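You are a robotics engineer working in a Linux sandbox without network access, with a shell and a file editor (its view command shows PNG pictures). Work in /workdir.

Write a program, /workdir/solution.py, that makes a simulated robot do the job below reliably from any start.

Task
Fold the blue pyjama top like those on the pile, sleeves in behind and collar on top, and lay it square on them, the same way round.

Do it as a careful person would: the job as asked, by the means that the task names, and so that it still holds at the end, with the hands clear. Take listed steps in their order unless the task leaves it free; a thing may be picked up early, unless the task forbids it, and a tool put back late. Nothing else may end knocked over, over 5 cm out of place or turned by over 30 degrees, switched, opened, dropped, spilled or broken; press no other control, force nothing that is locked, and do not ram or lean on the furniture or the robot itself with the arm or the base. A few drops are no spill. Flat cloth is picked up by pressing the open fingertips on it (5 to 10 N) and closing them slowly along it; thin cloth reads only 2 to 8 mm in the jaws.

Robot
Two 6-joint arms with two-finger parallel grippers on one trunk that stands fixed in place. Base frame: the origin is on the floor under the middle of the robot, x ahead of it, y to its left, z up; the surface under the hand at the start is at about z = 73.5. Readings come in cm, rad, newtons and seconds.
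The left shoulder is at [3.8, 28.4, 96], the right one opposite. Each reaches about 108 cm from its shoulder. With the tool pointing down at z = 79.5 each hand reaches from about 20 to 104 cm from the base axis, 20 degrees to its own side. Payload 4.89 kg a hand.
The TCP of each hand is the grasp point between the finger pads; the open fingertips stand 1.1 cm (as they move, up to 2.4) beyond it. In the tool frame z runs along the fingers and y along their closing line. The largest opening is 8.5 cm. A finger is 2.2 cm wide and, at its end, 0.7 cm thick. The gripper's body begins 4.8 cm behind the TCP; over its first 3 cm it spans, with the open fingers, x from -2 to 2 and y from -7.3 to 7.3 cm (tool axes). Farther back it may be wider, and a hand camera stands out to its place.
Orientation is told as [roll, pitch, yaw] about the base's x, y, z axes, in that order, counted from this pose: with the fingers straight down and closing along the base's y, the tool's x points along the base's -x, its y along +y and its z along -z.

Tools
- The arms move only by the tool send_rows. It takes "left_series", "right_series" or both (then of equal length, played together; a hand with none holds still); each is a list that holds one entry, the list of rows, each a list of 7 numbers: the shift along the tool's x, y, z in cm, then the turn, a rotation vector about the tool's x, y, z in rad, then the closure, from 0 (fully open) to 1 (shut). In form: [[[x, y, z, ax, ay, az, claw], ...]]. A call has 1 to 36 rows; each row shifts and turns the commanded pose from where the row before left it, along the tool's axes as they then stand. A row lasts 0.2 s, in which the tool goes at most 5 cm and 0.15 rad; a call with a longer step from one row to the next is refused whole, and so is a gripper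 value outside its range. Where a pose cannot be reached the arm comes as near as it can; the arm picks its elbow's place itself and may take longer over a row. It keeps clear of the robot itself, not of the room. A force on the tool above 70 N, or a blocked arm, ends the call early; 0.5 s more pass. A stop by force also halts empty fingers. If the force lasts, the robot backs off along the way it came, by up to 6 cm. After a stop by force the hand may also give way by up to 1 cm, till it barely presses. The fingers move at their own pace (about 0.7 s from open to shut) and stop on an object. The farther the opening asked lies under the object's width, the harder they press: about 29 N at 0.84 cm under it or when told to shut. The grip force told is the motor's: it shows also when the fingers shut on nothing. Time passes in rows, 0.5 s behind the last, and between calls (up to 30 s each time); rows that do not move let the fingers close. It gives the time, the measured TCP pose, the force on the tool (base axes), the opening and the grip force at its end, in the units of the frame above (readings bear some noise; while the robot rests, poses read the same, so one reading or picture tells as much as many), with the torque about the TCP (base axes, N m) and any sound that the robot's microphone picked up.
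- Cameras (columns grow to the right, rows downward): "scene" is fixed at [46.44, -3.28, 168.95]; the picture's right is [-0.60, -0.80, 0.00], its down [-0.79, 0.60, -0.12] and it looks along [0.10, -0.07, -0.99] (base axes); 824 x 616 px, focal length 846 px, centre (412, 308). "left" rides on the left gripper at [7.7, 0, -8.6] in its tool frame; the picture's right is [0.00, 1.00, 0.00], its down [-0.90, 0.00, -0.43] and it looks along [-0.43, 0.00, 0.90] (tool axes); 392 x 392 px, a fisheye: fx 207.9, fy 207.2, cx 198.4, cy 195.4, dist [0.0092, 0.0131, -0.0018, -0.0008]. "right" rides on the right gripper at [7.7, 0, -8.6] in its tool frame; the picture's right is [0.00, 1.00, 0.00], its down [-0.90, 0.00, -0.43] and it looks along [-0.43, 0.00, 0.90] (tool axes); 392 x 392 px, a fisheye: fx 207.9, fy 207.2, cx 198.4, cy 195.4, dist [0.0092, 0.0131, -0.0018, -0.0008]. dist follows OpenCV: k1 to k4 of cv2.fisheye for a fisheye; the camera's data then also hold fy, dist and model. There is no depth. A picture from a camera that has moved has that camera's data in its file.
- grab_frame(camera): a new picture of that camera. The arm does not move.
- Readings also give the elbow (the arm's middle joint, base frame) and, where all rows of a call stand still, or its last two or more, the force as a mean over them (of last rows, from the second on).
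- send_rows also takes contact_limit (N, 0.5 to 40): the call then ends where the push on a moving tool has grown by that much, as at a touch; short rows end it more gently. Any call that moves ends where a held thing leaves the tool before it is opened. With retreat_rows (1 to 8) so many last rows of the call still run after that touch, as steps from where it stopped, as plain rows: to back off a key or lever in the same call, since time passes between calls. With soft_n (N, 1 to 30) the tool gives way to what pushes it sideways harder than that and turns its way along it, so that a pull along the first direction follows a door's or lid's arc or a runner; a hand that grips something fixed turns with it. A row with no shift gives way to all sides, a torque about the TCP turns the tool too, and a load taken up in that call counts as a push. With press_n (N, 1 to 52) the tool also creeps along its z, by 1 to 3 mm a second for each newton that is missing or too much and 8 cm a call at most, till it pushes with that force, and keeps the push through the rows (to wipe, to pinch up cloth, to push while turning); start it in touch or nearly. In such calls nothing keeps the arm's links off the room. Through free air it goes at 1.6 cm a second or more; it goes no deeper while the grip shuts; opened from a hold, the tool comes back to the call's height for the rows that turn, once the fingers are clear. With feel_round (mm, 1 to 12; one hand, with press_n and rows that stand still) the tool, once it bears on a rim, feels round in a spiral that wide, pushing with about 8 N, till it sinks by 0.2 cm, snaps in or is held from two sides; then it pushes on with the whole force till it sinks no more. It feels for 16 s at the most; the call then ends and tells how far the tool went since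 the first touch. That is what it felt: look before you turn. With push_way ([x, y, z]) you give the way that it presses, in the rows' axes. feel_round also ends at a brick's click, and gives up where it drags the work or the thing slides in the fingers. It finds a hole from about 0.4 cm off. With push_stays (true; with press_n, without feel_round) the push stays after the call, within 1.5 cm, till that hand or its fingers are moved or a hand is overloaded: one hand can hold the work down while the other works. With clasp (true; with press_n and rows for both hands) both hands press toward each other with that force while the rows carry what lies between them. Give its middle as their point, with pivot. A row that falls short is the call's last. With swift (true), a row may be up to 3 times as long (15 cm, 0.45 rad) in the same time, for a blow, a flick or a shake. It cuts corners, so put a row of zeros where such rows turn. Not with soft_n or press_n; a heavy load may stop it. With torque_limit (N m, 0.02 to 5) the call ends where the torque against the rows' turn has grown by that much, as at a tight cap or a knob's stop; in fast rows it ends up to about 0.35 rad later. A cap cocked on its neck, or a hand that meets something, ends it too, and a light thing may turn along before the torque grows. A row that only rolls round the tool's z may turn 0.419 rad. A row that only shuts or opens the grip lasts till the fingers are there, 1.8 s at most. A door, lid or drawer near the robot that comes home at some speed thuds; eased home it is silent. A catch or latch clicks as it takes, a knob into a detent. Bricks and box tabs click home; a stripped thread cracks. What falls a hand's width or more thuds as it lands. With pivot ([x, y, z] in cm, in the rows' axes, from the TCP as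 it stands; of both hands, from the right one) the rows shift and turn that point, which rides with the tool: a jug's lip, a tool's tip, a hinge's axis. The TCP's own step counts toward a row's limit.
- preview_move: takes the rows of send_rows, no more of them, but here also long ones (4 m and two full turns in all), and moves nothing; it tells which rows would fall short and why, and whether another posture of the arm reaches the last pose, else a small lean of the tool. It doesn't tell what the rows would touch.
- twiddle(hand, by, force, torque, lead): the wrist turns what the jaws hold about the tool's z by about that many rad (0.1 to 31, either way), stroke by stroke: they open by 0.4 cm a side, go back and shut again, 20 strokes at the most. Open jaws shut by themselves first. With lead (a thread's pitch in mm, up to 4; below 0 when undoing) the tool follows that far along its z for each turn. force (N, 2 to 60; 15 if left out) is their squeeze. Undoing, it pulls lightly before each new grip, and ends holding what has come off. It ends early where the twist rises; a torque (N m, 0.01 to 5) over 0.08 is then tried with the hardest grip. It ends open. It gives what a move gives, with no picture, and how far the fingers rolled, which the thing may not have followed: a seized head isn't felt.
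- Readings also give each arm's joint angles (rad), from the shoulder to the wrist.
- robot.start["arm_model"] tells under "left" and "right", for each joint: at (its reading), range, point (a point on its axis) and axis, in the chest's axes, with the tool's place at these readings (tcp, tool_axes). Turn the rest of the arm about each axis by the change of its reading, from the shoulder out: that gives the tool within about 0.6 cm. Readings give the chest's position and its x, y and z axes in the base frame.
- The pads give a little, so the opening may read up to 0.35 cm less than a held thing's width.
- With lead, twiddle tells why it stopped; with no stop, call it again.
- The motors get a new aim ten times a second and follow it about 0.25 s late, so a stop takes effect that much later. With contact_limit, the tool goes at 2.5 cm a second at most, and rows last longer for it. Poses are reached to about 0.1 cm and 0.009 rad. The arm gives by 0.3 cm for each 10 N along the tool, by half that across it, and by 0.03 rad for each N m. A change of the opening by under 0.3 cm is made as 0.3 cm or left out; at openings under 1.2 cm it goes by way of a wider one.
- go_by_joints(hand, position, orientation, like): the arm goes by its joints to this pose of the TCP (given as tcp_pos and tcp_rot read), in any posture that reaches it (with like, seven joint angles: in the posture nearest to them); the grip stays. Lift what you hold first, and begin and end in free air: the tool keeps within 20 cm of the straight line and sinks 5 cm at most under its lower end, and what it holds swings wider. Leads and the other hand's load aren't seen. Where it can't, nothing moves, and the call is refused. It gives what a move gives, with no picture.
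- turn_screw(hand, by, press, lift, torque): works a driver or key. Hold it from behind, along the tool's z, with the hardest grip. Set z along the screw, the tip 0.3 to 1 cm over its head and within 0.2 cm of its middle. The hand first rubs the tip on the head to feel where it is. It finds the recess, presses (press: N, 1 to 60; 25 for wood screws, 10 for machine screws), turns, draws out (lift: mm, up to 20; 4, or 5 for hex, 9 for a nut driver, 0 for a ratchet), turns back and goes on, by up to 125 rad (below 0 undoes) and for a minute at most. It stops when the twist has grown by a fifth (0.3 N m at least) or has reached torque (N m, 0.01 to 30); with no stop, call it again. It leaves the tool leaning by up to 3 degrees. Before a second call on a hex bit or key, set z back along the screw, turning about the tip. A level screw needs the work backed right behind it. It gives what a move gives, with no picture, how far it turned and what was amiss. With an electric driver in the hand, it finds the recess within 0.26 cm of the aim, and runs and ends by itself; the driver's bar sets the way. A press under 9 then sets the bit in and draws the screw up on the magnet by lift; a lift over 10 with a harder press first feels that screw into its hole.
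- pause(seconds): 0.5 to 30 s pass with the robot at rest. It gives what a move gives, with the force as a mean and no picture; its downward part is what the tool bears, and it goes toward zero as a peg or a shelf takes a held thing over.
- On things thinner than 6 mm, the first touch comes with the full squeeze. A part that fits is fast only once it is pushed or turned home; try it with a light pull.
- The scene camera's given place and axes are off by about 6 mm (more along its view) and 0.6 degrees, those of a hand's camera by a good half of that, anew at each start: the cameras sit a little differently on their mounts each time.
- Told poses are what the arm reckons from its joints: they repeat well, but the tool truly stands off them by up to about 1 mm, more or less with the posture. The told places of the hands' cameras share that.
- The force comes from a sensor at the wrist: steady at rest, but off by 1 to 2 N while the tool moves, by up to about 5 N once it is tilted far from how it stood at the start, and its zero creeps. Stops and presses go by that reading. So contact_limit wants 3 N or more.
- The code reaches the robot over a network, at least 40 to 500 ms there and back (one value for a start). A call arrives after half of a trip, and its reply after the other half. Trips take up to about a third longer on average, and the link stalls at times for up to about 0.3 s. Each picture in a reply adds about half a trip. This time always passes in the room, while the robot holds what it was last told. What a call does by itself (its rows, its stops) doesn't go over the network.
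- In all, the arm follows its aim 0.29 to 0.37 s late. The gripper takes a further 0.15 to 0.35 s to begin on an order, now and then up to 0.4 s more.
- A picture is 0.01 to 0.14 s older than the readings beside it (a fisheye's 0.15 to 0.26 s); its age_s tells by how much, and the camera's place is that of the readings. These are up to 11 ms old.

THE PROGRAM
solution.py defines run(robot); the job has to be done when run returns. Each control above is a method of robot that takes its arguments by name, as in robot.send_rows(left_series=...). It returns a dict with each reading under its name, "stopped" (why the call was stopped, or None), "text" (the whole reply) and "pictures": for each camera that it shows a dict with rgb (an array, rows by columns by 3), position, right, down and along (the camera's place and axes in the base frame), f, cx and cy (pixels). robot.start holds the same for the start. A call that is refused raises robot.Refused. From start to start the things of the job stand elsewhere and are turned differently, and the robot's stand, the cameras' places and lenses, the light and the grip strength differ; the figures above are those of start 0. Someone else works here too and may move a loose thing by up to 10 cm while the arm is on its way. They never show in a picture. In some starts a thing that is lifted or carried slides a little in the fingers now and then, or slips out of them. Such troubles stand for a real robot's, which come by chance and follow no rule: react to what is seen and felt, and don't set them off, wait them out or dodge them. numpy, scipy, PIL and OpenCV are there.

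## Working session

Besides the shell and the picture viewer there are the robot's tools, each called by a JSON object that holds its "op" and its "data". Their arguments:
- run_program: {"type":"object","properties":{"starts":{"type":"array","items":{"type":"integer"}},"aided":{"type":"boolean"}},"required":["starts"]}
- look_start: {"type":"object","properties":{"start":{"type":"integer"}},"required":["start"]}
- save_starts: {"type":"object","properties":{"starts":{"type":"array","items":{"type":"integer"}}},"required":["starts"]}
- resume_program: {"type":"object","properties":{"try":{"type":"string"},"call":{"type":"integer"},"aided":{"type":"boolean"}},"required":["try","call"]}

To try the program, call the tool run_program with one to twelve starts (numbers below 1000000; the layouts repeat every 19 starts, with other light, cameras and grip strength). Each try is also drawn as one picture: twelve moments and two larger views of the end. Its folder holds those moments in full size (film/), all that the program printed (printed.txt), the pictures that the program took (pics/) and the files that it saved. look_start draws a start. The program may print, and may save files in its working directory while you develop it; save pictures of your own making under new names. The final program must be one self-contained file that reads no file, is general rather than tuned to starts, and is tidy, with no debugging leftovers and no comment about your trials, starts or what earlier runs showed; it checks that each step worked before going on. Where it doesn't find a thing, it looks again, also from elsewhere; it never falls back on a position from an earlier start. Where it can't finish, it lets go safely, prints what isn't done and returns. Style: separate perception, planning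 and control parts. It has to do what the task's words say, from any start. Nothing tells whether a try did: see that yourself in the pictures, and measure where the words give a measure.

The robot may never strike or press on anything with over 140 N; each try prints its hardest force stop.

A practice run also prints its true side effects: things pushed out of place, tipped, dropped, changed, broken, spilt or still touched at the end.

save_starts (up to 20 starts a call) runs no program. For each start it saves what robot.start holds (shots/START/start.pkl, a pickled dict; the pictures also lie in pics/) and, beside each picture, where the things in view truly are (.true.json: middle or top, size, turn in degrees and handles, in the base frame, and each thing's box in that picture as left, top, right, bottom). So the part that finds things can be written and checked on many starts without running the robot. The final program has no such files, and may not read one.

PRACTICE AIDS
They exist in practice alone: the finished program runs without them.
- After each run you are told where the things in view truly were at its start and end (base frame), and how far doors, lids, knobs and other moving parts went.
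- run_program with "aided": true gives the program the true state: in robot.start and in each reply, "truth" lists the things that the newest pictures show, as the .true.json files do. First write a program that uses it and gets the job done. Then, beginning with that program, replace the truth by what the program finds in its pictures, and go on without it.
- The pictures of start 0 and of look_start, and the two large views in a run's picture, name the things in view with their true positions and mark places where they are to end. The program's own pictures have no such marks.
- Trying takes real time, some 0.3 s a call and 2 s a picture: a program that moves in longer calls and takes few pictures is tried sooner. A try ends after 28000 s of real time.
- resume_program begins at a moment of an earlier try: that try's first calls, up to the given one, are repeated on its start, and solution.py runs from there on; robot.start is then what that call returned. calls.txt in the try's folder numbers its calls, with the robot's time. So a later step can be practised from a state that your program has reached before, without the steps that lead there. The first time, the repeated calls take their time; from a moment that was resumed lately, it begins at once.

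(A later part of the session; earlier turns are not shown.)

```bash
cd /workdir/dev; cat b_see.py
```

```text
# --------------------------------------------------------------------------- perception

CELL = 0.2
GRID_ORIGIN = np.array([6.0, -124.0])
GRID_SHAPE = (570, 880)
GRID = np.moveaxis(np.indices(GRID_SHAPE), 0, -1) * CELL + GRID_ORIGIN


def to_cells(xy):
    return (np.asarray(xy, float)[..., :2] - GRID_ORIGIN) / CELL


def to_xy(cells):
    return np.asarray(cells, float) * CELL + GRID_ORIGIN


def area(mask):
    return float(mask.sum()) * CELL ** 2


def grown(mask, by):
    size = 2 * int(round(abs(by) / CELL)) + 1
    operation = cv2.dilate if by > 0 else cv2.erode
    return operation(mask.astype(np.uint8), cv2.getStructuringElement(cv2.MORPH_ELLIPSE, (size, size))) > 0


def opened(mask, radius):
    return grown(grown(mask, -radius), radius)


def filled(polygon):
    mask = np.zeros(GRID_SHAPE, np.uint8)
    cv2.fillPoly(mask, [np.round(to_cells(polygon)[:, ::-1] * 16).astype(np.int32)], 1, shift=4)
    return mask > 0


def blobs(mask, least):
    """The connected parts of at least `least` square cm, the largest first."""
    count, labels, stats, _ = cv2.connectedComponentsWithStats(mask.astype(np.uint8))
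    order = 1 + np.argsort(-stats[1:count, cv2.CC_STAT_AREA])
    return [labels == i for i in order if stats[i, cv2.CC_STAT_AREA] * CELL ** 2 >= least]


def bounding_box(points):
    return cv2.boxPoints(cv2.minAreaRect(points.astype(np.float32))).astype(float)


def extents(points, stations, axis):
    """How far the points reach on the other axis, at each station along this one."""
    slices = [points[np.abs(points[:, axis] - station) < 0.3, 1 - axis] for station in stations]
    return np.array([(s.min(), s.max()) if len(s) else (0.0, 0.0) for s in slices])


class TopView:
    """A picture redrawn as seen from straight above, true to scale at the height z, with the table a neutral grey."""

    GREY = 160.0

    def __init__(self, camera, z, jaws_open=True):
        self.camera, self.z = camera, z
        uv = camera.project(np.dstack([GRID, np.full(GRID_SHAPE, z)])).astype(np.float32)
        u, v = uv[..., 0], uv[..., 1]
        height, width = camera.rgb.shape[:2]
        off_u, off_v = np.moveaxis((uv - camera.centre) / camera.focal, -1, 0)
        clear_of_fingers = (off_v < 0.13) | (jaws_open & (np.abs(off_u) < 0.28) & (off_v < 0.55))
        self.seen = (u > 1) & (v > 1) & (u < width - 2) & (v < height - 2)
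        self.seen &= (np.hypot(off_u, off_v) < 1.03) & clear_of_fingers
        self.image = cv2.remap(camera.rgb, u, v, cv2.INTER_CUBIC).astype(np.float32)
        self._find_cloth(0.12, 0.06)
        self.around = grown(self.cloth, 9) & ~grown(self.cloth, 3) & self.seen
        if self.around.any():
            self.image *= self.GREY / np.maximum(np.median(self.image[self.around], axis=0), 20)
            self._find_cloth(0.30, 0.19)

    def _find_cloth(self, over_red, over_green):
        r, g, b = np.moveaxis(cv2.GaussianBlur(self.image, (0, 0), 0.8), -1, 0)
        self.light = (r + g + b) / 3
        self.blue = self.seen & (b - r > over_red * (b + r) + 4) & (b - g > over_green * (b + g))
        cloth = opened(self.blue, 0.2)
        creases = grown(grown(cloth, 1.0), -1.0) & (self.light < 0.4 * self.GREY)
        self.cloth = ndimage.binary_fill_holes(cloth | creases)

    def shapes(self, within=True):
        return [Shape(mask, self) for mask in blobs(self.cloth & within, 90)]

    def surface(self):
        """The bare table round the cloth in view, and whatever is paler than that."""
        logs = np.log(cv2.GaussianBlur(self.image, (0, 0), 2.5).clip(0) + 4)
        tint = logs - logs.mean(-1, keepdims=True)
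        slope = np.sqrt(sum((d ** 2).sum(-1) for d in np.gradient(logs, CELL, axis=(0, 1))))
        usable = self.seen & self.around.any()
        even = opened(usable & (slope < 0.07) & (np.linalg.norm(tint, axis=-1) < 0.11), 1.0)
        bare = max(blobs(even, 100) or [even], key=lambda part: (part & self.around).sum())
        paleness = (tint[..., 2] - tint[..., 0]) * (usable & (self.light > 0.6 * self.GREY) & ~grown(self.cloth, 2))
        return bare, ndimage.binary_propagation(opened(paleness > 0.16, 1.0), mask=opened(paleness > 0.1, 0.6))


class Shape:
    """The outline of a piece of cloth, and the print that shows on it."""

    def __init__(self, mask, view):
        self.mask, self.area, self.z = mask, area(mask), view.z
        self.points = GRID[mask]
        self.centre = self.points.mean(0)
        contours = cv2.findContours(mask.astype(np.uint8), cv2.RETR_EXTERNAL, cv2.CHAIN_APPROX_NONE)[0]
        self.outline = to_xy(max(contours, key=len)[:, 0, ::-1])
        self.whole = not (grown(mask, 0.6) & ~view.seen).any()
        printed = grown(mask, -0.6) & ~view.blue & (view.light > 1.15 * np.median(view.light[mask]))
        self.marks = [GRID[part] for part in blobs(printed, 0.6)]

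    def mark_places(self):
        return np.array([mark.mean(0) for mark in self.marks])

    def print_area(self):
        return sum(len(mark) for mark in self.marks) * CELL ** 2

    def covers(self, xy):
        cells = np.moveaxis(to_cells(xy), -1, 0)
        return ndimage.map_coordinates(self.mask.astype(np.uint8), cells, order=0) > 0

    def farthest(self, way):
        return self.outline[np.argmax(self.outline @ way)]

    def edge(self, start, way):
        """The last point of the cloth on the line from `start` along `way`."""
        line = start + np.arange(0, 45, CELL / 2)[:, None] * way
        inside = np.flatnonzero(self.covers(line))
        if not len(inside):
            raise Spoilt("the cloth does not lie where its edge should be")
        return line[inside[-1]]

    def sleeve_tip(self, frame, side):
        """The outermost point on that side of the upper half, in the frame's own measures."""
        local = frame.of(self.outline)
        upper = local[local[:, 0] > 0.55 * local[:, 0].max()]
        return upper[np.argmax(upper @ [0.3, side])]

    def corners(self):
        """The outward corners, each with the ways along its two sides."""
        line = ndimage.gaussian_filter1d(self.outline, 1.5, axis=0, mode="wrap")
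        if cv2.contourArea(line.astype(np.float32), True) < 0:
            line = line[::-1]
        back, on = line - np.roll(line, 9, axis=0), np.roll(line, -9, axis=0) - line
        turn = wrap(np.arctan2(on[:, 1], on[:, 0]) - np.arctan2(back[:, 1], back[:, 0]))
        peaks = np.flatnonzero((turn > 0.6) & (turn == ndimage.maximum_filter1d(turn, 13, mode="wrap")))
        return [(line[i], unit(line[(i + 22) % len(line)] - line[i]), unit(line[i - 22] - line[i])) for i in peaks]


class Garment:
    """A top's axes and measures, flat or folded. The origin is the middle of its lower edge."""

    def __init__(self, shape, up, straight):
        """`straight` tells how far up from the lower edge its two sides run parallel."""
        self.shape, self.frame = shape, Frame(shape.centre, up)
        stations = np.arange(2.5, straight, 1.0)
        for _ in range(3):
            self.frame = Frame(self.frame.at(np.percentile(self.frame.of(shape.points)[:, 0], 1.0)), self.frame.up)
            slope, offset = np.polyfit(stations, self.sides(stations).mean(1), 1)
            self.frame = Frame(self.frame.at(0.0, offset), self.frame.up + slope * self.frame.across)
        self.width = float(np.median(np.ptp(self.sides(stations), axis=1)))
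        columns = extents(self.frame.of(shape.points), np.linspace(-0.33, 0.33, 9) * self.width, 1)
        self.frame = Frame(self.frame.at(np.median(columns[:, 0])), self.frame.up)
        self.length = float(self.frame.of(shape.points)[:, 0].max())

    def sides(self, stations):
        """Where its right and its left edge lie at each station."""
        return extents(self.frame.of(self.shape.points), stations, 0)

    def flatness(self):
        """How much of the flat pattern it shares, from 0 to 1."""
        pattern = filled(self.frame.at(PATTERN[:, 0] + self.length - TOP_LENGTH, PATTERN[:, 1]))
        return area(pattern & self.shape.mask) / area(pattern | self.shape.mask)

    def face_up(self):
        return len(self.shape.marks) >= (4 if self.length > 0.85 * TOP_LENGTH else 6)

    def sleeves_out(self):
        return all(side * self.shape.sleeve_tip(self.frame, side)[1] > PATTERN[:, 1].max() - 2.0 for side in (1, -1))


class Table:
    """The edges of the table and the ground plans of the things on it."""

    def __init__(self, cameras):
        bare = np.any([TopView(camera, TABLE_Z).surface()[0] for camera in cameras], axis=0)
        if area(bare) < 2500:
            raise Missed("the table was not found")
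        self.near, self.far = self._limits(bare, 0, 90)
        self.right, self.left = self._limits(bare, 1, 65)
        views = [view for view in (TopView(camera, TABLE_Z + 2.5) for camera in cameras) if view.cloth.any()]
        remoteness = [np.where(view.seen, np.linalg.norm(GRID - view.camera.pos[:2], axis=-1), 1e3) for view in views]
        pale = np.choose(np.argmin(remoteness, axis=0), [view.surface()[1] for view in views])
        self.things = [self._ground_plan(part) for part in blobs(pale & self.top(-2.0) & ~bare, 60)]

    @staticmethod
    def _limits(bare, axis, percent):
        lines = [np.flatnonzero(line) for line in (bare.T if axis == 0 else bare)]
        ends = np.array([(line[0], line[-1]) for line in lines if len(line) > 100]) * CELL + GRID_ORIGIN[axis]
        return float(np.percentile(ends[:, 0], 35)) - 1.0, float(np.percentile(ends[:, 1], percent)) + 1.0

    def _ground_plan(self, part):
        """The rectangle round a thing, along those of its sides that lie well inside the table."""
        down, right = np.gradient(ndimage.gaussian_filter(ndimage.binary_fill_holes(part).astype(float), 5))
        frame = Frame((0, 0), direction(np.angle(((down + 1j * right)[self.top(-6.0)] ** 4).sum()) / 4))
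        low, high = np.percentile(frame.of(GRID[part]), (0.1, 99.9), axis=0) + [[-0.5], [0.5]]
        return Frame(frame.at(low[0], (low[1] + high[1]) / 2), frame.up).rectangle(*(high - low))

    def top(self, margin):
        low, high = np.array([self.near, self.right]) - margin, np.array([self.far, self.left]) + margin
        return ((GRID > low) & (GRID < high)).all(-1)


class Pile:
    """The pile of folded tops: its size, and its axes with the origin in the middle and `up` toward the collars."""

    ROUNDING = 0.75     # the rounded, shaded rim that does not show from above

    def __init__(self, shape, top):
        self.top, self.shape = top, shape
        outline = Garment(shape, collar_way(shape), 16.0)
        self.length, self.width = outline.length + 2 * self.ROUNDING, outline.width + 2 * self.ROUNDING
        self.centre = outline.frame.at(outline.length / 2 + 0.3)
        self.frame = Frame(self.centre, outline.frame.up)
        self.plan = Frame(self.frame.at(-self.length / 2), self.frame.up).rectangle(self.length, self.width)
        self.block = Block(self.plan, top - 1.5)

    def hidden(self, view):
        """The part of a top view that the pile takes up."""
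        top = view.camera.on_plane(view.camera.project(np.column_stack([self.plan, np.full(4, self.top)])), view.z)
        return grown(filled(hull(np.vstack([self.plan, top[:, :2]]))), 1.2)

    def overhang(self, shape):
        """How far the shape reaches out over any of the pile's edges."""
        return float(self.block.beside(shape.outline).max())


class Packet(Garment):
    """The folded top, with the places of its print by which it can be found again on the pile."""

    def __init__(self, shape, up):
        super().__init__(shape, up, 16.0)
        self.marks = self.frame.of(shape.mark_places()) if shape.marks else np.zeros((0, 2))

    def faults(self, pile):
        """What keeps it from being a neat match of those on the pile."""
        if len(self.marks) < 5 or self.shape.print_area() < 0.8 * pile.shape.print_area():
            return ["its front is not all on top"]
        along, across = self.frame.of(self.shape.outline).T
        checks = {"it is not as long as the others": abs(self.length - pile.length - 0.9) > 2.2,
                  "it is not as wide as the others": abs(self.width - pile.width) > 2.1,
                  "something sticks out": max(np.abs(across).max() - self.width / 2, -along.min()) > 1.5,
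                  "its collar is not in the middle": abs(self.marks[1:, 1].mean()) > 2.0}
        return [fault for fault, found in checks.items() if found]

    def found_in(self, shape, near):
        """Its frame now, from the whole print in that shape whose moon lies nearest to `near`, or None."""
        places = shape.mark_places()
        moons = [place for place, mark in zip(places, shape.marks) if len(mark) > 0.6 * len(self.shape.marks[0])]
        stars = self.marks[1:] - self.marks[0]
        for moon in sorted(moons, key=lambda place: distance(place, near)):
            gaps = [np.linalg.norm(Frame(moon, direction(angle)).at(*stars.T)[:, None] - places, axis=-1)
                    for angle in np.arange(72) * np.pi / 36]
            best = min(gaps, key=lambda gap: np.minimum(gap.min(1), 2.5).sum())
            matched = best.min(1) < 1.8
            if matched.sum() >= 4:
                own = np.vstack([self.marks[0], self.marks[1:][matched]])
                seen = np.vstack([moon, places[best.argmin(1)][matched]])
                turn = np.angle(np.vdot((own - own.mean(0)) @ (1, 1j), (seen - seen.mean(0)) @ (1, 1j)))
                return Frame(Frame(seen.mean(0), direction(turn)).at(*-own.mean(0)), direction(turn))
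        return None

    def miss(self, frame, goal):
        """How far, at the most, its edges lie from where they should."""
        here, there = (goal.of(axes.rectangle(self.length, self.width)) for axes in (frame, goal))
        return float(np.abs(here - there).max())


def collar_way(shape):
    """The side of a folded top on which the stars leave the moon open."""
    moon = np.array(cv2.minEnclosingCircle(shape.marks[0].astype(np.float32))[0])
    box = bounding_box(shape.outline)
    sides = [unit(side) for side in box - np.roll(box, 1, axis=0)]
    return max(sides, key=lambda side: side @ (moon - shape.mark_places()[1:].mean(0)))


def squareness(shape):
    return shape.area / cv2.contourArea(bounding_box(shape.outline).astype(np.float32))


def looks_folded(shape):
    return shape.whole and len(shape.marks) >= 4 and squareness(shape) > 0.8 and 250 < shape.area < 650


def triangulate(cameras, shapes, z):
    """From views of one print out of several sides and heights: the camera's errors and the print's height."""
    first = shapes[0].mark_places()
    pixels = []
    for camera, shape in zip(cameras, shapes):
        places = shape.mark_places()
        places = places[np.linalg.norm(first[:, None] - places, axis=-1).argmin(1)]
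        pixels.append(camera.project(np.column_stack([places, np.full(len(places), z)])))
    likely = np.array([0.25, 0.25, 0.25, 0.006, 0.006, 0.006, 0.02])

    def misfit(guess):
        places = np.array([Camera(c.data, guess[:7] * likely).on_plane(p, guess[7])[:, :2] for c, p in zip(cameras, pixels)])
        return np.r_[(places - np.median(places, axis=0)).ravel() / 0.05, guess[:7]]

    best = optimize.least_squares(misfit, np.r_[np.zeros(7), z], loss="soft_l1").x
    return best[:7] * likely, float(best[7])


def loose_corners(shape):
    """Places beside the corners of crumpled cloth where both fingertips bear on it.

    Each is given as (corner, spot, closing way, worth). Cuffs and hem corners lie far out and carry no print.
    """
    bulk = opened(shape.mask, 4.5)
    out = ndimage.distance_transform_edt(~bulk) * CELL if bulk.any() else np.full(GRID_SHAPE, 5.0)
    found = []
    for corner, on, back in shape.corners():
        options = []
        for way, inward in ((on, perp(on)), (back, -perp(back))):
            spot = corner + 3.1 * way + 1.3 * inward
            fingers = spot + np.outer([-1.6, 1.6], way)
            free = np.minimum(out[tuple(np.round(to_cells(fingers)).astype(int).T)], 5.0)
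            printed = any(np.linalg.norm(mark - spot, axis=1).min() < 4.0 for mark in shape.marks)
            options.append((corner, spot, way, float(np.where(shape.covers(fingers), free, -3.0).mean()) - 8.0 * printed))
        found.append(max(options, key=lambda option: option[3]))
    return found


def outermost_pairs(shape, last_held):
    """Pairs of loose corners, those that lie far apart and far out first, but not the pair last held."""
    def worth(pair):
        again = all(any(distance(corner[0], place) < 8.0 for corner in pair) for place in last_held)
        return distance(pair[0][0], pair[1][0]) + pair[0][3] + pair[1][3] - 40.0 * (again and len(last_held) == 2)

    pairs = itertools.combinations(loose_corners(shape), 2)
    return sorted((pair for pair in pairs if distance(pair[0][1], pair[1][1]) > 12.0), key=worth, reverse=True)


def find_hem(shape, expected=None):
    """The frame at the straight, square end of the body and its two corners (left first), or None."""
    best, found = 0.86, None
    for angle in np.arange(36) * np.pi / 18:
        up = direction(angle)
        left, right = (shape.farthest(side * perp(up) - up) for side in (1, -1))
        width = distance(left, right)
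        if not BODY_WIDTH - 5 < width < BODY_WIDTH + 3:
            continue
        frame = Frame((left + right) / 2, -perp(left - right))
        along, across = frame.of(shape.points).T
        inside = ((along > 0) & (along < 12) & (np.abs(across) < width / 2)).sum() * CELL ** 2
        outside = (along < 12).sum() * CELL ** 2 - inside
        score = inside / (12 * width + outside)
        if expected is not None and frame.up @ expected > 0.85:
            score += 0.08
        if score > best:
            best, found = score, (frame, left, right)
    return found


def followed(frame, before, now, side):
    """The frame, moved as the top's edge on that side has moved from one outline to the next."""
    stations, (old, new) = np.arange(6.0, 22.0), (frame.of(shape.points) for shape in (before, now))
    shifts = (extents(new, stations, 0) - extents(old, stations, 0))[:, (side + 1) // 2]
    slope, offset = np.polyfit(stations, shifts, 1)
    return Frame(frame.at(new[:, 0].max() - old[:, 0].max(), offset), frame.up + slope * frame.across)


def has_moved(shape, view, spot):
    """Whether a fresh view shows other cloth round `spot` than the shape had there."""
    ring = spot + 4.5 * np.array([direction(a) for a in np.arange(12) * np.pi / 6])
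    window = filled(ring) & view.seen
    return area(window & opened(view.cloth ^ shape.mask, 0.6)) > 0.3 * area(window)
```

```bash
cd /workdir/dev; cat c_plan.py
```

```text
# --------------------------------------------------------------------------- planning

class Grip:
    """A pinch: the fingers stand `opening` apart round `spot` and close along `closing`.

    The hand follows by `sweep` while they close, so that the finger ahead can stay where it is.
    """

    def __init__(self, spot, closing, opening=3.2, sweep=0.0, lean=UPRIGHT, height=0.0):
        self.spot, self.closing = np.array(spot[:2], float), unit(closing)
        self.opening, self.sweep, self.lean, self.height = opening, sweep, np.array(lean, float), height
        self.held = self.spot + self.closing * sweep

    def twisted(self, angle):
        return Grip(self.spot, direction(heading(self.closing) + angle), self.opening, self.sweep, self.lean, self.height)

    def way_point(self):
        return self.held, TOUCH_Z + 0.2 + self.height, 0.0, self.lean


class Stroke:
    """A grip and the way points after it: (xy, z, turn since the pinch, the lean that suits the cloth best)."""

    def __init__(self, grip, way):
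        self.grip, self.way = grip, way


def shortage(room):
    """A cost that is nil with 3 cm of room or more, and steep with none."""
    return 0.04 * excess(3.0 - room) ** 2 + 30.0 * excess(0.5 - room)


class Room:
    """Checks poses against the arms' reach, each other and the furniture, and picks hands and leans."""

    LEANS = np.array([[0.0, 0.0]] + [r * direction(a) for r, n in ((0.25, 8), (0.5, 12), (0.75, 12))
                                     for a in np.arange(n) * 2 * np.pi / n])
    TILTS = np.array([0.0, 0.15, -0.15, 0.3, -0.3, 0.45, -0.45, 0.6, -0.6])
    TRUNK = Block(Frame((-20, 0), (1, 0)).rectangle(37, 42), 80.0)

    def __init__(self, start):
        self.arms = {hand: ArmModel(start, hand) for hand in HANDS}
        self.table, self.things, self.surroundings, self.pile = None, [], [], None

    def furnish(self, table):
        """Takes note of the things on the table, and keeps off what may stand behind it and beside its far half."""
        self.table = table
        self.things = [Block(polygon, TABLE_Z + 4.8) for polygon in table.things]
        behind = Frame((table.far + 1, 0), (1, 0)).rectangle(50, 400)
        beside = Frame((table.near + 35, table.left + 52), (1, 0)).rectangle(100, 100)
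        self.surroundings = [Block(behind, 300.0), Block(beside, TABLE_Z + 40)]

    def _free(self, hand, poses):
        room, tails, heads = links = self.arms[hand].links(poses)
        points = tails[:, :, None] + (heads - tails)[:, :, None] * np.linspace(0, 1, 5)[:, None]
        over_table = np.delete(points[..., 2].min(2) - TABLE_Z - ArmModel.RADII, ArmModel.FINGERS, axis=1)
        room = np.minimum(room, over_table.min(1) - 1.0)
        for block in [self.TRUNK] + self.things + self.surroundings + ([self.pile.block] if self.pile else []):
            room = np.minimum(room, (block.gap(points).min(2) - ArmModel.RADII).min(1))
        return room, links

    def margin(self, paths):
        """The least room, in cm, along both hands' lists of poses; below 0 the move cannot be made."""
        rows = densify(paths, step=4.0, turn=0.25)
        (a, one), (b, two) = (self._free(hand, rows[hand]) for hand in HANDS)
        return float(min(a.min(), b.min(), link_gap(one, two).min() - 2.5))

    def fits(self, hand, wish):
        return self._free(hand, wish)[0][0] > 0.5

    def eased(self, hand, wish):
        """The pose itself, or the one with the nearest lean that leaves the arm room."""
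        poses = np.array([wish] + [changed(wish, lean=lean) for lean in self.LEANS])
        return poses[np.argmin(((poses - wish) ** 2).sum(1) + shortage(self._free(hand, poses)[0]))]

    def viewpoint(self, hand, spot, height, yaw=0.0, slant=0.0):
        """A pose within reach from which the hand's camera looks down on `spot`, or at it from one side."""
        base = self.arms[hand].base[:2]
        out = spot + 0.12 * height * direction(yaw) - base
        lean = min(0.4, excess(np.linalg.norm(out) - 74.0) / 35)
        place = base + unit(out) * np.clip(np.linalg.norm(out), 34.0, 74.0 + 22 * lean)
        aside = perp(unit(out))
        return self.eased(hand, pose(place + height * np.sin(slant) * aside, TABLE_Z + height * np.cos(slant), yaw,
                                     slant * aside - lean * unit(out), JAW))

    def _options(self, hand, grip, point, yaw, pinching):
        """The poses that may serve at one way point, with their costs and the arm's links."""
        xy, z, turn, wish = point
        leans = np.vstack([wish, self.LEANS])
        if pinching:
            leans = np.outer(self.TILTS, perp(grip.closing)) + np.clip(wish @ grip.closing, -0.1, 0.1) * grip.closing
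        poses = np.array([pose(xy, z, yaw + turn, lean, pinching * (grip.opening + 2 * grip.sweep)) for lean in leans])
        if z < TABLE_Z + 11:
            slant = np.linalg.norm(leans, axis=1)
            poses[:, :2] += TIP * np.sinc(slant / np.pi)[:, None] * leans
            poses[:, 2] -= TIP * (1 - np.cos(slant)) - 0.9 * np.sin(slant)
        room, links = self._free(hand, poses)
        cost = ((leans - wish) ** 2).sum(1) + shortage(room)
        best = np.argsort(cost)[:16]
        return poses[best], cost[best], [part[best] for part in links]

    def _cheapest(self, options):
        """The best leans along the way, given both hands' options at each way point, by dynamic programming."""
        total, trails, before = None, None, None
        for (lp, lc, ll), (rp, rc, rl) in zip(options["left"], options["right"]):
            i, j = np.indices((len(lp), len(rp))).reshape(2, -1)
            cost = lc[i] + rc[j] + shortage(link_gap([a[i] for a in ll], [a[j] for a in rl]) - 2.5)
            leans = np.hstack([lp[i, 4:6], rp[j, 4:6]])
            if total is None:
                total, trails = cost, [[pair] for pair in zip(lp[i], rp[j])]
            else:
                steps = total + 0.5 * ((leans[:, None] - before) ** 2).sum(-1)
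                total = cost + steps.min(1)
                trails = [trails[k] + [pair] for k, pair in zip(steps.argmin(1), zip(lp[i], rp[j]))]
            before = leans
        trail = trails[int(total.argmin())]
        return float(total.min()), {hand: [pair[k] for pair in trail] for k, hand in enumerate(HANDS)}

    def _choices(self, hand, stroke, twists):
        """The few cheapest ways for one hand to do a stroke, each as (grip, options at the way points)."""
        found = []
        for twist in twists:
            grip = stroke.grip.twisted(twist)
            for yaw in heading(grip.closing) + np.pi * (np.arange(-2, 2) + 0.5):
                way = [self._options(hand, grip, point, yaw, i == 0)
                       for i, point in enumerate([grip.way_point()] + stroke.way)]
                found.append((sum(options[1][0] for options in way) + abs(twist), grip, way))
        found.sort(key=lambda choice: choice[0])
        return [choice[1:] for choice in found[:1 + min(len(twists), 3)] if choice[0] < 30]

    def _best(self, strokes, twists):
        count = 1 + len(strokes[0].way)
        idle = {hand: [(PARKED[hand][None], np.zeros(1), self.arms[hand].links(PARKED[hand]))] * count for hand in HANDS}
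        best, plan = np.inf, None
        for order in itertools.permutations(HANDS, len(strokes)):
            for choice in itertools.product(*(self._choices(hand, stroke, twists) for hand, stroke in zip(order, strokes))):
                cost, paths = self._cheapest({**idle, **{hand: way for hand, (_, way) in zip(order, choice)}})
                cost += 0.01 * sum(abs(path[0][3]) for path in paths.values())
                cost += sum(distance(grip.closing, stroke.grip.closing) for (grip, _), stroke in zip(choice, strokes))
                if cost < best and self.margin({hand: path[:1] + path for hand, path in paths.items()}) > 0:
                    best, plan = cost, {hand: (grip, paths[hand]) for hand, (grip, _) in zip(order, choice)}
        print("PLAN twists %d cost %.2f" % (len(twists), best) + ("/%.1f" % max(min(distance(g.closing, s.grip.closing) for s in strokes) for g, _ in plan.values()) if plan and len(twists) > 1 else ""))  #DEV
        return best, plan

    def assign(self, strokes):
        """Returns {hand: (grip, poses)} for one or two strokes at once, or None; cramped grips are turned."""
        found = self._best(strokes, [0.0])
        if found[0] > 6.0:
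            found = min(found, self._best(strokes, [0.0, 0.45, -0.45, 0.9, -0.9]), key=lambda f: f[0])
        return found[1]

    def strain(self, points):
        """For each hand, a rough cost of working at these points, too near to its shoulder or too far."""
        spans = np.array([np.linalg.norm(points - self.arms[hand].base[:2], axis=-1) for hand in HANDS])
        return 0.04 * excess(33.0 - spans) ** 2 + 0.025 * excess(spans - 81.0) ** 2 + 0.1 * excess(spans - 86.0) ** 2

    def crowding(self, points, wish):
        """A cost for cloth at these points coming nearer than `wish` to the things on the table."""
        return sum(excess(wish - block.beside(points).min()) ** 2 for block in self.things)

    def unfitness(self, frame, pairs, clearance=5.0):
        """A cost for the top lying flat in this frame, with both hands at work at each pair of its places."""
        cloth = frame.at(*rim(PATTERN).T)
        strain = self.strain(frame.at(*np.moveaxis(np.array(pairs, float), -1, 0)))
        return (np.minimum(strain[0, :, 0] + strain[1, :, 1], strain[0, :, 1] + strain[1, :, 0]).sum()
                + 2.0 * self.crowding(cloth, 0.3) + 0.03 * self.crowding(cloth, 4.5)
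                + 0.5 * excess(clearance - self.pile.block.beside(cloth).min()) ** 2
                + excess(max(self.table.near + 0.5, 23.0) - cloth[:, 0].min()) ** 2
                + excess(cloth[:, 1].max() + 1.0 - self.table.left) ** 2)


def beside(frame, aside, ahead=0.0):
    return Frame(frame.at(ahead, -aside), frame.up)


def landings(room, site):
    """Where the top may first be laid flat: well on the table, and right of the site so that a sleeve can roll out."""
    ahead = np.clip(room.table.near + 1.0 - site.origin[0], 0.0, 1.0)
    frames = [beside(site, aside, ahead) for aside in (12.0, 9.0, 6.5)]
    return [frame for frame in frames[:-1] if room.pile.block.beside(frame.at(*rim(PATTERN).T)).min() > 0] + frames[-1:]


def choose_site(room):
    """The frame in which the top is to lie while it is folded: clear of all else and within both hands' reach."""
    left, right, hem = [(3, 14), (32, 22)], [(3, -14), (32, -22)], [(2, 13), (2, -13)]
    folds = [left, right, [(40, 7.5), (40, -7.5)], [(1, 7.5), (1, -7.5)]]

    def cost(site):
        return (room.unfitness(site, folds) + room.unfitness(beside(site, 12.0), [left, hem, [(33, 20), (33, -20)]], 0.0)
                + 0.3 * room.crowding(site.at(41.0, np.array([7.5, -7.5])), 3.5)
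                + 0.5 * excess(room.arms["right"].base[1] + 4.0 - site.at(*right[0])[1]) ** 2
                + 0.004 * excess(46.0 - abs(site.at(10.0)[1] - room.pile.centre[1])) ** 2
                + 0.03 * excess(room.table.near + 6.0 - site.origin[0]) ** 2 + 4.0 * (heading(site.up) + 0.05) ** 2)

    return min((Frame((room.table.near + back, y), direction(angle)) for angle in (-0.3, -0.2, -0.1, 0.0, 0.1)
                for back in np.arange(-1.0, 15.0) for y in np.arange(-30.0, 15.0, 2.0)), key=cost)


def stages(room, site, up):
    """Frames to lay a top in whose collar points along `up`: landing and site, or a stage on the turn toward them."""
    turn = wrap(heading(site.up) - heading(up))
    if abs(turn) < 1.7:
        yield from landings(room, site) + [site]
    middles = [site.at(22.0) + (x, y) for x in (-4, 0, 4) for y in range(-12, 25, 4)]
    for part in (1.55, 1.2) if abs(turn) > 1.7 else (abs(turn) / 2,):
        ups = [direction(heading(up) + way * part) for way in (1, -1) if way * turn > 0 or abs(turn) > 2.8]
        frames = [Frame(middle - 22.0 * way, way) for middle in middles for way in ups]
        yield min(frames, key=lambda frame: room.unfitness(frame, [[(2, 13), (2, -13)], [(44, 13), (44, -13)]]))


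def laying(grips, frame, first, last, drop, widths, squared=False):
    """Strokes that hang the cloth up between two grips at one station and lay it down toward another.

    The first grip ends on the frame's left; `widths` are the hands' distances as it hangs and as it is laid. With
    `squared` the fingers are turned to close along the way; else they turn with the line between them.
    """
    start, end, across = frame.at(first), frame.at(last), frame.across
    way, middle, between = unit(end - start), (grips[0].held + grips[1].held) / 2, grips[0].held - grips[1].held
    swing = wrap(heading(across) - heading(between))
    strokes = []
    for grip, side in zip(grips, (1, -1)):
        hung, out = np.outer(widths, side * across / 2)
        half = side * direction(heading(between) + swing / 2) * (np.linalg.norm(between) + widths[0]) / 4
        turn = wrap(2 * (heading(way) - heading(grip.closing))) / 2 if squared else swing
        lean = way * (0.0 if squared else 0.3)
        strokes.append(Stroke(grip, [
            (grip.held + 0.15 * (start - middle), TOUCH_Z + 8, 0.0, grip.lean),
            ((middle + start) / 2 + half, TOUCH_Z + 0.7 * drop, turn / 2, UPRIGHT),
            (start - 2 * way + hung, TOUCH_Z + drop + 3, turn, UPRIGHT),
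            (start + 3 * way + out, TOUCH_Z + drop - 3, turn, UPRIGHT),
            ((start + end) / 2 + out, TOUCH_Z + 0.42 * drop, turn, 0.6 * lean),
            (end - 5 * way + out, TOUCH_Z + 2.8, turn, lean),
            (end + out, TOUCH_Z + 0.8, turn, lean)]))
    return strokes


def loose_grip(shape, corner):
    """A grip at a loose corner, with the wrist leaning off the heap."""
    _, spot, closing, _ = corner
    return Grip(spot, closing, opening=3.6, lean=0.25 * perp(closing) * np.sign(perp(closing) @ (spot - shape.centre)))


def edge_grip(edge, inward, depth, opening=3.2, height=0.0):
    """A grip whose inner finger stays `depth` from the edge, while the outer one brings the edge up to it."""
    return Grip(edge + (depth - opening / 2) * inward, inward, opening, opening / 2, -0.09 * inward, height)


def heap_stretch(shape, pair, site, shift):
    """Strokes that hang a heap up by a pair of its corners and lay it down away from the robot."""
    grips = sorted((loose_grip(shape, corner) for corner in pair), key=lambda grip: -grip.spot @ site.across)
    apart = distance(grips[0].held, grips[1].held)
    return laying(grips, site, 2 + shift, 35 + shift, 33, (np.clip(apart, 20.0, 36.0), 41.0), squared=True)


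def hem_lift(hem, turn_over, frame):
    """Strokes that hang the top up by the corners of its hem and lay it down in the frame, shoulders first."""
    axes, left, right = hem
    grips = [Grip(corner + 0.9 * axes.up - side * 1.7 * axes.across, axes.up) for corner, side in ((left, 1), (right, -1))]
    strokes = laying(grips[::-1] if turn_over else grips, frame, 42, 1.9, 40, (26.5, 26.5))
    for s in strokes if HEM_HIGH else []:  #DEV
        s.way.insert(2, (0.45 * s.way[1][0] + 0.55 * s.way[2][0], TOUCH_Z + HEM_HIGH, s.way[2][2], UPRIGHT))  #DEV
    return strokes


def fetch(grip, site):
    """A stroke that lifts the top clear of what it lies on and lays it down across the site."""
    start, end = site.at(20.0, -14.0), site.at(20.0, 18.0)
    return Stroke(grip, [(grip.held, TOUCH_Z + 15, 0.0, UPRIGHT), (0.7 * grip.held + 0.3 * start, TOUCH_Z + 42, 0.0, UPRIGHT),
                         (start, TOUCH_Z + 40, 0.0, UPRIGHT), (end, TOUCH_Z + 2, 0.0, UPRIGHT)])


def arc(start, end, heights, lean, arch, count, drift=UPRIGHT):
    """Way points of a fold: over an arch, as high as that share of its half span, while the wrist leans ahead."""
    rise = max(arch * distance(start, end) / 2, 2.5)
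    return [((start + end) / 2 + (start - end) / 2 * np.cos(np.pi * u) + drift * min(1.0, 2 * u),
             TOUCH_Z + np.interp(u, (0, 1), heights) + rise * np.sin(np.pi * u), 0.0, unit(end - start) * lean * u)
            for u in np.arange(1, count + 1) / count]


def side_stations(table, shape, frame, side):
    """Where one side is taken: near the hem, but over the table, and at the tip of the sleeve."""
    return [max(3.0, table.near + 2.3 - frame.origin[0]), shape.sleeve_tip(frame, side)[0] + 0.3]


def side_grips(shape, frame, side, stations):
    return [edge_grip(shape.edge(frame.at(station), side * frame.across), -side * frame.across, 2.5) for station in stations]


def side_draw(top, side, stations, frame):
    """Strokes that draw the flat top by one side into the frame, which rolls the other sleeve out from under it."""
    strokes = []
    for grip in side_grips(top.shape, top.frame, side, stations):
        end = frame.at(*top.frame.of(grip.held) + (0.8 + excess(TOP_LENGTH - top.length), 0.0))
        strokes.append(Stroke(grip, [(0.8 * grip.held + 0.2 * end, TOUCH_Z + 1.5, 0.0, grip.lean),
                                     (end, TOUCH_Z + 0.9, 0.0, 3 * grip.lean)]))
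    return strokes


def side_fold(shape, frame, side, width, stations):
    """Strokes that turn one side in, at these stations, so that it ends half of `width` from the middle line."""
    insets = (0.8, -0.3) if side > 0 else (0.4, -0.6)   # at hem and sleeve: the hem end is to hide under the shoulders
    strokes = []
    for grip in side_grips(shape, frame, side, stations):
        along, across = frame.of(grip.held)
        line = width / 2 - np.interp(along, (3, 32), insets)
        strokes.append(Stroke(grip, arc(grip.held, frame.at(along, side * 2 * line - across), (0.3, 0.9), 0.6, 0.8, 4)))
    return strokes


def shoulders(strip):
    return np.array([strip.shape.edge(strip.frame.at(strip.length / 2, side * (strip.width / 2 - 2.0)), strip.frame.up)
                     for side in (1, -1)])


def cramp(room, strip):
    """How much room the fingers lack between the strip's shoulders and the things behind them."""
    return max([1.5 - block.beside(shoulders(strip)).min() for block in room.things] + [0.0])


def slide_back(room, strip):
    """Strokes that press on both sides of the strip's hem end and slide it till the shoulders have room."""
    frame, by = strip.frame, min(cramp(room, strip) + 0.6, 4.0)
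    station = max(6.0, room.table.near + 3.0 + by - frame.origin[0])
    grips = [Grip(frame.at(station, side * (strip.width / 2 - 2.4)), -frame.up, 1.5, by) for side in (1, -1)]
    return [Stroke(grip, [(grip.held, TOUCH_Z + 4, 0.0, UPRIGHT)]) for grip in grips]


def collar_fold(room, strip, length):
    """Strokes that bring the shoulders over the hem and leave a packet of that length.

    The fingers stand close to the edge, since a longer end beyond them would stay turned back. Where the hem lies
    near the robot or the table's edge, the lifted shoulders first draw the strip away from there.
    """
    frame, strokes = strip.frame, []
    drawn = excess(max(room.table.near + 6.8, 31.8) - frame.at(strip.length - TOP_LENGTH)[0])
    inset = min(cramp(room, strip), 1.0)
    for side, edge in zip((1, -1), shoulders(strip)):
        grip = edge_grip(edge, -frame.up, 5.0 + inset, 4.1, height=0.2)
        along, across = frame.of(grip.held)
        start, end = frame.at(np.array([along, 2 * (strip.length - length) - along - 2.6]) + drawn, across)
        lift = [(place, TOUCH_Z + 10, 0.0, UPRIGHT) for place in (grip.held, start)]
        strokes.append(Stroke(grip, lift + arc(start, end, (0.5, 1.8), 0.7, 0.6, 6, (0.4 * side - 0.3) * frame.across)[1:]))
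    print("INSET", round(inset, 1), "drawn %.1f" % drawn)  #DEV
    return strokes


def corner_grip(frame, corner, middle, height):
    """A grip across a corner of a folded top."""
    return Grip(frame.at(*corner), frame.at(middle) - frame.at(*corner), opening=4.5, height=height)


def nudges(packet, frame, goal, pile):
    """Short pulls on the pile, each taking one corner of the packet to its place, the most helpful first."""
    options = []
    for corner in itertools.product((1.6, packet.length - 5.5), np.array([1, -1]) * (packet.width / 2 - 2.0)):
        grip = corner_grip(frame, corner, packet.length / 2, pile.top - TABLE_Z + 0.3)
        gathered = grip.spot - 1.4 * grip.closing
        pull = goal.at(*corner) - gathered
        pull -= excess(pull @ grip.closing) * grip.closing
        turn = pull @ perp(-grip.closing) / 12.0
        up, z = direction(heading(frame.up) + turn), TOUCH_Z + grip.height + 1.0
        miss = packet.miss(Frame(Frame(gathered + pull, up).at(*np.negative(corner)), up), goal)
        options.append((miss, Stroke(grip, [(grip.spot, z + 0.5, 0.0, UPRIGHT),
                                            (grip.spot + pull - 0.1 * grip.closing, z, turn, UPRIGHT)])))
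    print("NUDGE", [(round(m, 1), frame.of(s.grip.spot), goal.of(s.way[-1][0]) - goal.of(s.grip.spot)) for m, s in options])  #DEV
    return [[stroke] for miss, stroke in sorted(options, key=lambda option: option[0]) if miss < packet.miss(frame, goal)]


class Tow:
    """Ways to draw a folded top by a corner of its fold from the table onto the pile.

    It follows the hand like a trailer, the more closely the higher the corner is held.
    """

    GATHER = np.array([0.9, 0.0])   # how far the fingers stop short, for what the pinch has drawn together
    SHEAR = 1.2                     # how far the printed layer shifts toward the held side on the way
    RAISED = 10.5                   # how high over the pile the corner is held, so that the packet does not push it

    def __init__(self, room, packet, goal):
        self.room, self.packet, self.goal = room, packet, goal
        self.corner = np.array([1.6, 2.0 - packet.width / 2])
        self.lever = heading(self.corner - (0.8 * packet.length, 0.205 * packet.width))
        self.first, self.last = (heading(frame.up) + self.lever for frame in (packet.frame, goal))

    def _track(self, veer, lead_in, lead_out, straight, trim=0.0):
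        """The hand's places, heights and ways along a Bezier curve and a line, and the packet's headings."""
        pile, last = self.room.pile, direction(self.last + trim)
        start, end = self.packet.frame.at(*self.corner), self.goal.at(*self.corner + self.GATHER)
        knots = [start, start + lead_in * direction(self.first + veer), end - (straight + lead_out) * last, end - straight * last]
        u = np.linspace(0, 1, 41)[:, None]
        curve = np.vstack([np.hstack([(1 - u) ** 3, 3 * u * (1 - u) ** 2, 3 * u ** 2 * (1 - u), u ** 3]) @ knots, end])
        run = np.r_[0, np.cumsum(np.linalg.norm(np.diff(curve, axis=0), axis=1))]
        to_go = np.linspace(run[-1], 0, int(run[-1]) + 2)
        places = np.column_stack([np.interp(run[-1] - to_go, run, column) for column in curve.T])
        raised = np.maximum(np.interp(pile.block.beside(places), (4, 12), (1, 0)), np.interp(to_go, (42, 52), (1, 0)))
        heights = np.interp(raised, (0, 1), (TOUCH_Z + 1.5, pile.top + TIP + self.RAISED))
        heights = np.minimum(heights, pile.top + TIP + 1.2 + 0.62 * to_go)
        ways, headings = np.arctan2(*np.gradient(places, axis=0).T[::-1]), [self.first]
        for way, bar in zip(ways[1:], np.interp((heights - TOUCH_Z) ** 2, (0, 215), (21.0, 8.0))):
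            headings.append(headings[-1] + np.sin(way - headings[-1]) / bar)
        return places, heights, ways, np.array(headings)

    def _trimmed(self, shape):
        """The track with its last line turned by as much as the packet would lag at the end."""
        return self._track(*shape, trim=wrap(self.last - self._track(*shape)[3][-1]))

    def _cost(self, places, heights, ways, headings):
        """Sharp turns buckle the packet; it should run straight as it climbs the pile, and touch nothing else."""
        room, packet = self.room, self.packet
        outline = rim(Frame((0, 0), (1, 0)).rectangle(packet.length, packet.width), 3) - self.corner
        up = direction(headings - self.lever).T[:, None]
        cloth = places[:, None] + outline[:, :1] * up + outline[:, 1:] * up[..., ::-1] * (-1, 1)
        skew = np.abs(wrap(ways - headings))
        early = room.pile.block.beside(cloth[heights < TOUCH_Z + 6].reshape(-1, 2)).min(initial=9.0)
        span = np.linalg.norm(places - room.arms["right"].base[:2], axis=1)
        return (2.0 * (excess(skew - 0.85) ** 2).sum() + 0.05 * (skew ** 2).sum() + 4.0 * (skew[-30:] ** 2).sum()
                + 0.02 * (excess(span - 86.0) ** 2 + excess(33.0 - span) ** 2).sum()
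                + room.crowding(cloth, 1.0) + 0.3 * excess(1.5 - early) ** 2
                + excess(cloth[..., 0].max() + 2.0 - room.table.far) ** 2 + 0.01 * len(places))

    def climbs(self):
        """The best few strokes."""
        shapes = itertools.product((0.0, -0.3, -0.6, -0.9, -1.2), (12, 22, 34, 46), (8, 14, 22, 32), (20, 26, 32, 40))
        grip = corner_grip(self.packet.frame, self.corner, self.packet.length / 2, 0.3)
        for track in sorted(map(self._trimmed, shapes), key=lambda track: self._cost(*track))[:12]:
            places, heights, _, headings = track
            print("TOW cost %.2f n %d" % (self._cost(*track), len(places)), np.degrees(wrap(headings[::-1][0:56:7] - self.last)), "lever %.1f" % np.degrees(wrap(self.lever + np.pi)), "trim %.1f" % np.degrees(wrap(track[2][-1] - self.last)))  #DEV
            self.dev = track; pickle.dump((track, self.first, self.last, self.lever, self.room.pile.plan), open("tow.pkl", "wb"))  #DEV
            picks = np.linspace(0, len(places) - 1, len(places) // 6 + 2).astype(int)[1:]
            yield [Stroke(grip, [(places[i], heights[i], headings[i] - self.first, 0.6 * direction(headings[i])) for i in picks])]
```

```bash
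cd /workdir/dev; cat d_ctl.py
```

```text
# --------------------------------------------------------------------------- control

class Arms:
    """Moves both hands along poses, and pinches, carries and lets go of cloth."""

    PRESS = 7.0     # newtons

    def __init__(self, robot, room):
        self.robot, self.room = robot, room
        self.reading = robot.start
        self.mount = {hand: None for hand in HANDS}
        self.aim = {hand: pose((0, 0), 0, gap=min(self.opening(hand), JAW)) for hand in HANDS}
        self.aim = {hand: self.measured(hand) for hand in HANDS}

    def measured(self, hand):
        axes = Rotation.from_euler("xyz", self.reading[hand + "_tcp_rot"]).as_matrix()
        lean = unit(axes[:2, 2]) * np.arccos(np.clip(axes[2, 2], -1, 1))
        upright = Rotation.from_rotvec([lean[1], -lean[0], 0]).as_matrix() @ axes
        yaw = self.aim[hand][3] + wrap(heading(upright[:2, 0]) - self.aim[hand][3])
        place = self.reading[hand + "_tcp_pos"]
        return pose(place, place[2], yaw, lean, self.aim[hand][6])

    def opening(self, hand):
        return float(self.reading[hand + "_finger_gap"])

    def force(self, hand):
        return np.array(self.reading.get(hand + "_mean force", self.reading[hand + "_force"]), float)

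    def holds(self, hands):
        return all(0.1 < self.opening(hand) < 2.5 for hand in hands)

    def picture(self, hand):
        self.last_frame = self.robot.grab_frame(camera=hand)  #DEV
        return Camera(self.last_frame["pictures"][hand], self.mount[hand])  #DEV
        return Camera(self.robot.grab_frame(camera=hand)["pictures"][hand], self.mount[hand])

    def _send(self, rows, **options):
        """Plays rows of poses in one call and tells whether the hands got to the last ones."""
        series = {}
        for hand, poses in rows.items():
            chain = np.vstack([self.aim[hand], poses])
            axes = tool_axes(chain)
            shifts = np.einsum("nij,ni->nj", axes[:-1], np.diff(chain[:, :3], axis=0))
            turns = Rotation.from_matrix(axes[:-1].transpose(0, 2, 1) @ axes[1:]).as_rotvec()
            closure = np.clip(1 - chain[1:, 6:] / JAW, 0, 1)
            series[hand + "_series"] = [np.hstack([shifts, turns, closure]).tolist()]
        self.reading = self.robot.send_rows(**series, **options)
        arrived = not self.reading["stopped"]
        for hand, poses in rows.items():
            self.aim[hand] = poses[-1].copy()
            actual = self.measured(hand)
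            there = distance(actual[:3], poses[-1][:3]) < 0.8 and distance(actual[3:6], poses[-1][3:6]) < 0.1
            arrived &= there
            if not there or self.reading["stopped"] or options or self.force(hand)[2] < 3:
                self.aim[hand] = actual
        LOG(self, rows, arrived, options)  #DEV
        return arrived

    def follow(self, paths, step=4.8, settle=0, **options):
        """Moves the given hands through their lists of poses; tells whether they got to the end."""
        rows = densify({hand: [self.aim[hand]] + list(path) for hand, path in paths.items()}, step)
        rows = {hand: np.vstack([r] + [r[-1]] * settle) for hand, r in rows.items()}
        count = len(next(iter(rows.values())))
        return all(self._send({hand: r[i:i + 36] for hand, r in rows.items()}, **options) for i in range(0, count, 36))

    def _route(self, goals):
        """Paths to the goals over everything on the table; where need be, one hand waits or goes aside."""
        lifted, above = ({h: self.room.eased(h, changed(p[h], z=max(p[h][2], TABLE_Z + 15))) for h in HANDS}
                         for p in (self.aim, goals))
        stages = {"n": lifted, "g": above, "p": PARKED}
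        best = None
        for route in ("", "gn", "ng", "pn pg", "np gp", "pp", "pn pp pg", "np pp gp", "pn pp gp", "np pp pg"):
            paths = {h: [lifted[h]] + [stages[stop[k]][h] for stop in route.split()] + [above[h]]
                     for k, h in enumerate(HANDS)}
            margin = self.room.margin(paths)
            if best is None or margin > best[0] + 0.3:
                best = margin, paths
            if margin > 0.5:
                break
        return {hand: best[1][hand] + [goals[hand]] for hand in HANDS}

    def travel(self, goals, settle=0):
        """Takes empty hands to their goals; a hand with none is parked."""
        goals = {**PARKED, **goals}
        if not (self.follow(self._route(goals), settle=settle) or self.follow(self._route(goals), settle=settle)):
            raise Missed("an arm did not get to its place")

    def park(self):
        self.follow(self._route(PARKED))

    def hover(self, plan):
        """Brings the open fingers over their grips."""
        self.travel({hand: self._raised(hand, self._opened(*part), 7.0) for hand, part in plan.items()}, settle=1)

    @staticmethod
    def _opened(grip, poses):
        return changed(poses[0], xy=poses[0][:2] - grip.closing * grip.sweep, gap=grip.opening)

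    def _raised(self, hand, start, by):
        return self.room.eased(hand, changed(start, z=start[2] + by))

    def _press(self, starts):
        """Lowers the fingertips on the cloth at these poses and bears on it."""
        self.follow({hand: [changed(start, z=min(start[2] + 5.5, self.aim[hand][2])), start]
                     for hand, start in starts.items()}, contact_limit=10.0)
        if any(self.aim[hand][2] > start[2] + 3.0 for hand, start in starts.items()):
            self.let_go()
            raise OutOfReach("something is in the fingers' way")
        for _ in range(3):
            self._send({hand: np.array([self.aim[hand]] * 3) for hand in starts}, press_n=self.PRESS)
            if min(self.force(hand)[2] for hand in starts) > 4.0:
                break

    def slide(self, plan):
        """Bears on the cloth and takes it along by the grips' sweeps, without closing the fingers."""
        self._press({hand: self._opened(*part) for hand, part in plan.items()})
        self.follow({hand: [changed(self.aim[hand], xy=self.aim[hand][:2] + grip.closing * grip.sweep)]
                     for hand, (grip, _) in plan.items()}, step=0.6, settle=2, press_n=self.PRESS)
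        self.follow({hand: [changed(self.aim[hand], z=self.aim[hand][2] + 4)] for hand in plan})

    def pinch(self, plan):
        """Presses the open fingertips on the cloth and closes them along it; an empty hand tries farther in."""
        starts = {hand: self._opened(*part) for hand, part in plan.items()}
        empty = list(plan)
        for _ in range(3):
            self._press({hand: starts[hand] for hand in empty})
            rows = {}
            for hand in empty:
                grip, start = plan[hand][0], self.aim[hand]
                shut = changed(start, xy=start[:2] + grip.closing * grip.sweep, gap=0.0)
                rows[hand] = np.array([(start + shut) / 2 if grip.sweep else start, shut])
            self._send(rows, press_n=self.PRESS)
            empty = [hand for hand in empty if not self.holds([hand])]
            if not empty:
                return
            self.follow({hand: [changed(self.aim[hand], z=self.aim[hand][2] + 2)] for hand in empty})
            for hand in empty:
                starts[hand][:2] += 0.7 * plan[hand][0].closing
            self.follow({hand: [changed(starts[hand], z=starts[hand][2] + 2)] for hand in empty}, settle=2)
        self.let_go()
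        raise Missed("the fingers did not take up the cloth")

    def carry(self, paths, step=4.0):
        """Takes the cloth along the paths, from their second poses on; tells whether all hands still hold it.

        If one hand loses the cloth early, the other takes it back; if late, the other goes on.
        """
        lead = max(paths)
        ahead = list(range(1, len(paths[lead])))
        for _ in range(4):
            if self.follow({hand: [changed(path[i], gap=0.0) for i in ahead] for hand, path in paths.items()}, step):
                break
            if not any(self.holds([hand]) for hand in paths):
                break
            nearest = min(ahead, key=lambda i: distance(paths[lead][i][:3], self.aim[lead][:3]))
            if not self.holds(paths) and 0 < nearest < 0.4 * len(paths[lead]):
                ahead = list(range(nearest - 1, -1, -1))
            else:
                ahead = ahead[ahead.index(nearest) + 1:] or ahead[-1:]
        return self.holds(paths)

    def stretch(self):
        """Moves the hands apart till the cloth between them is taut; returns how far apart they then are."""
        apart = unit((self.aim["left"] - self.aim["right"])[:2])
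        ways = {"left": apart / 2, "right": -apart / 2}
        for _ in range(14):
            width = distance(self.aim["left"][:2], self.aim["right"][:2])
            pull = (self.force("right") - self.force("left"))[:2] @ apart / 2
            if pull > 2.2 or width > 46.0 or not self.holds(HANDS):
                break
            step = 3.6 if pull < 0.9 and width < 34.0 else 2.6 if pull < 1.0 else 1.3
            self.follow({hand: [self.room.eased(hand, changed(p, xy=p[:2] + step * ways[hand]))]
                         for hand, p in self.aim.items()})
        return distance(self.aim["left"][:2], self.aim["right"][:2])

    def release(self, paths, opening=1.8):
        """Opens the fingers a little and draws them off the cloth, on along the way that they came."""
        opened, clear = {}, {}
        for hand, path in paths.items():
            now, onward = self.aim[hand], unit(path[-1][:2] - path[-2][:2])
            opened[hand] = changed(now, xy=now[:2] + onward * opening / 3, gap=opening)
            clear[hand] = changed(opened[hand], xy=opened[hand][:2] + onward)
            clear[hand][:3] -= 3.5 * tool_axes(now)[:, 2]
            if not self.room.fits(hand, clear[hand]):
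                opened[hand], clear[hand] = changed(now, gap=opening), changed(now, z=now[2] + 3.5, gap=opening)
        self.follow({hand: [p] for hand, p in opened.items()}, settle=1)
        self.follow({hand: [p] for hand, p in clear.items()}, step=2.0)

    def let_go(self):
        """Lowers whatever a hand still holds, opens the fingers and lifts them clear."""
        for hand in HANDS:
            if self.holds([hand]) and self.aim[hand][6] == 0 and self.aim[hand][2] > TOUCH_Z + 8:
                self.follow({hand: [self.room.eased(hand, changed(self.aim[hand], z=TOUCH_Z + 8))]})
        self.follow({hand: [changed(p, gap=max(p[6], 3.0))] for hand, p in self.aim.items()}, settle=2)
        self.follow({hand: [self._raised(hand, p, excess(TOUCH_Z + 8 - p[2]))] for hand, p in self.aim.items()})
```

```bash
cd /workdir; ls runs | sed 's/_start.*//' | uniq -c | tail -12; grep -h "SHORT" runs/02[0-4]_start*/log.txt | sed 's/.*SHORT//' | cut -c1-140 | sed 's/[0-9.]\+/N/g' | sort | uniq -c | sort -rn | head -20; grep -c "Trying\|Starting\|Not done\|Could" runs/02[2-4]_start*/log.txt | grep -v ":0"
```

```text
      9 013
     12 014
      1 015
      1 016
      4 017
      1 018
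     12 019
     12 020
     12 021
     12 022
     12 023
     12 024
      4  ['stopped in row N (right hand): the held thing left the tool; the commanded pose is now the measured one']
      1  ['stopped in row N (left hand): the held thing left the tool; the commanded pose is now the measured one']
      1  ['stopped in row N (left hand): the force on the tool passed its limit at N N (the readings are from after the stop); the commanded pose i
      1  ['left hand out of reach, approached as far as the arm can: row N (row N: the arm would meet the other arm; short by N cm and N rad)']
      1  ['left hand out of reach, approached as far as the arm can: row N (row N: the arm would meet the other arm; short by N cm and N rad)'
runs/023_start102/log.txt:1
runs/023_start103/log.txt:2
runs/023_start110/log.txt:2
runs/023_start113/log.txt:1
runs/023_start118/log.txt:2
```

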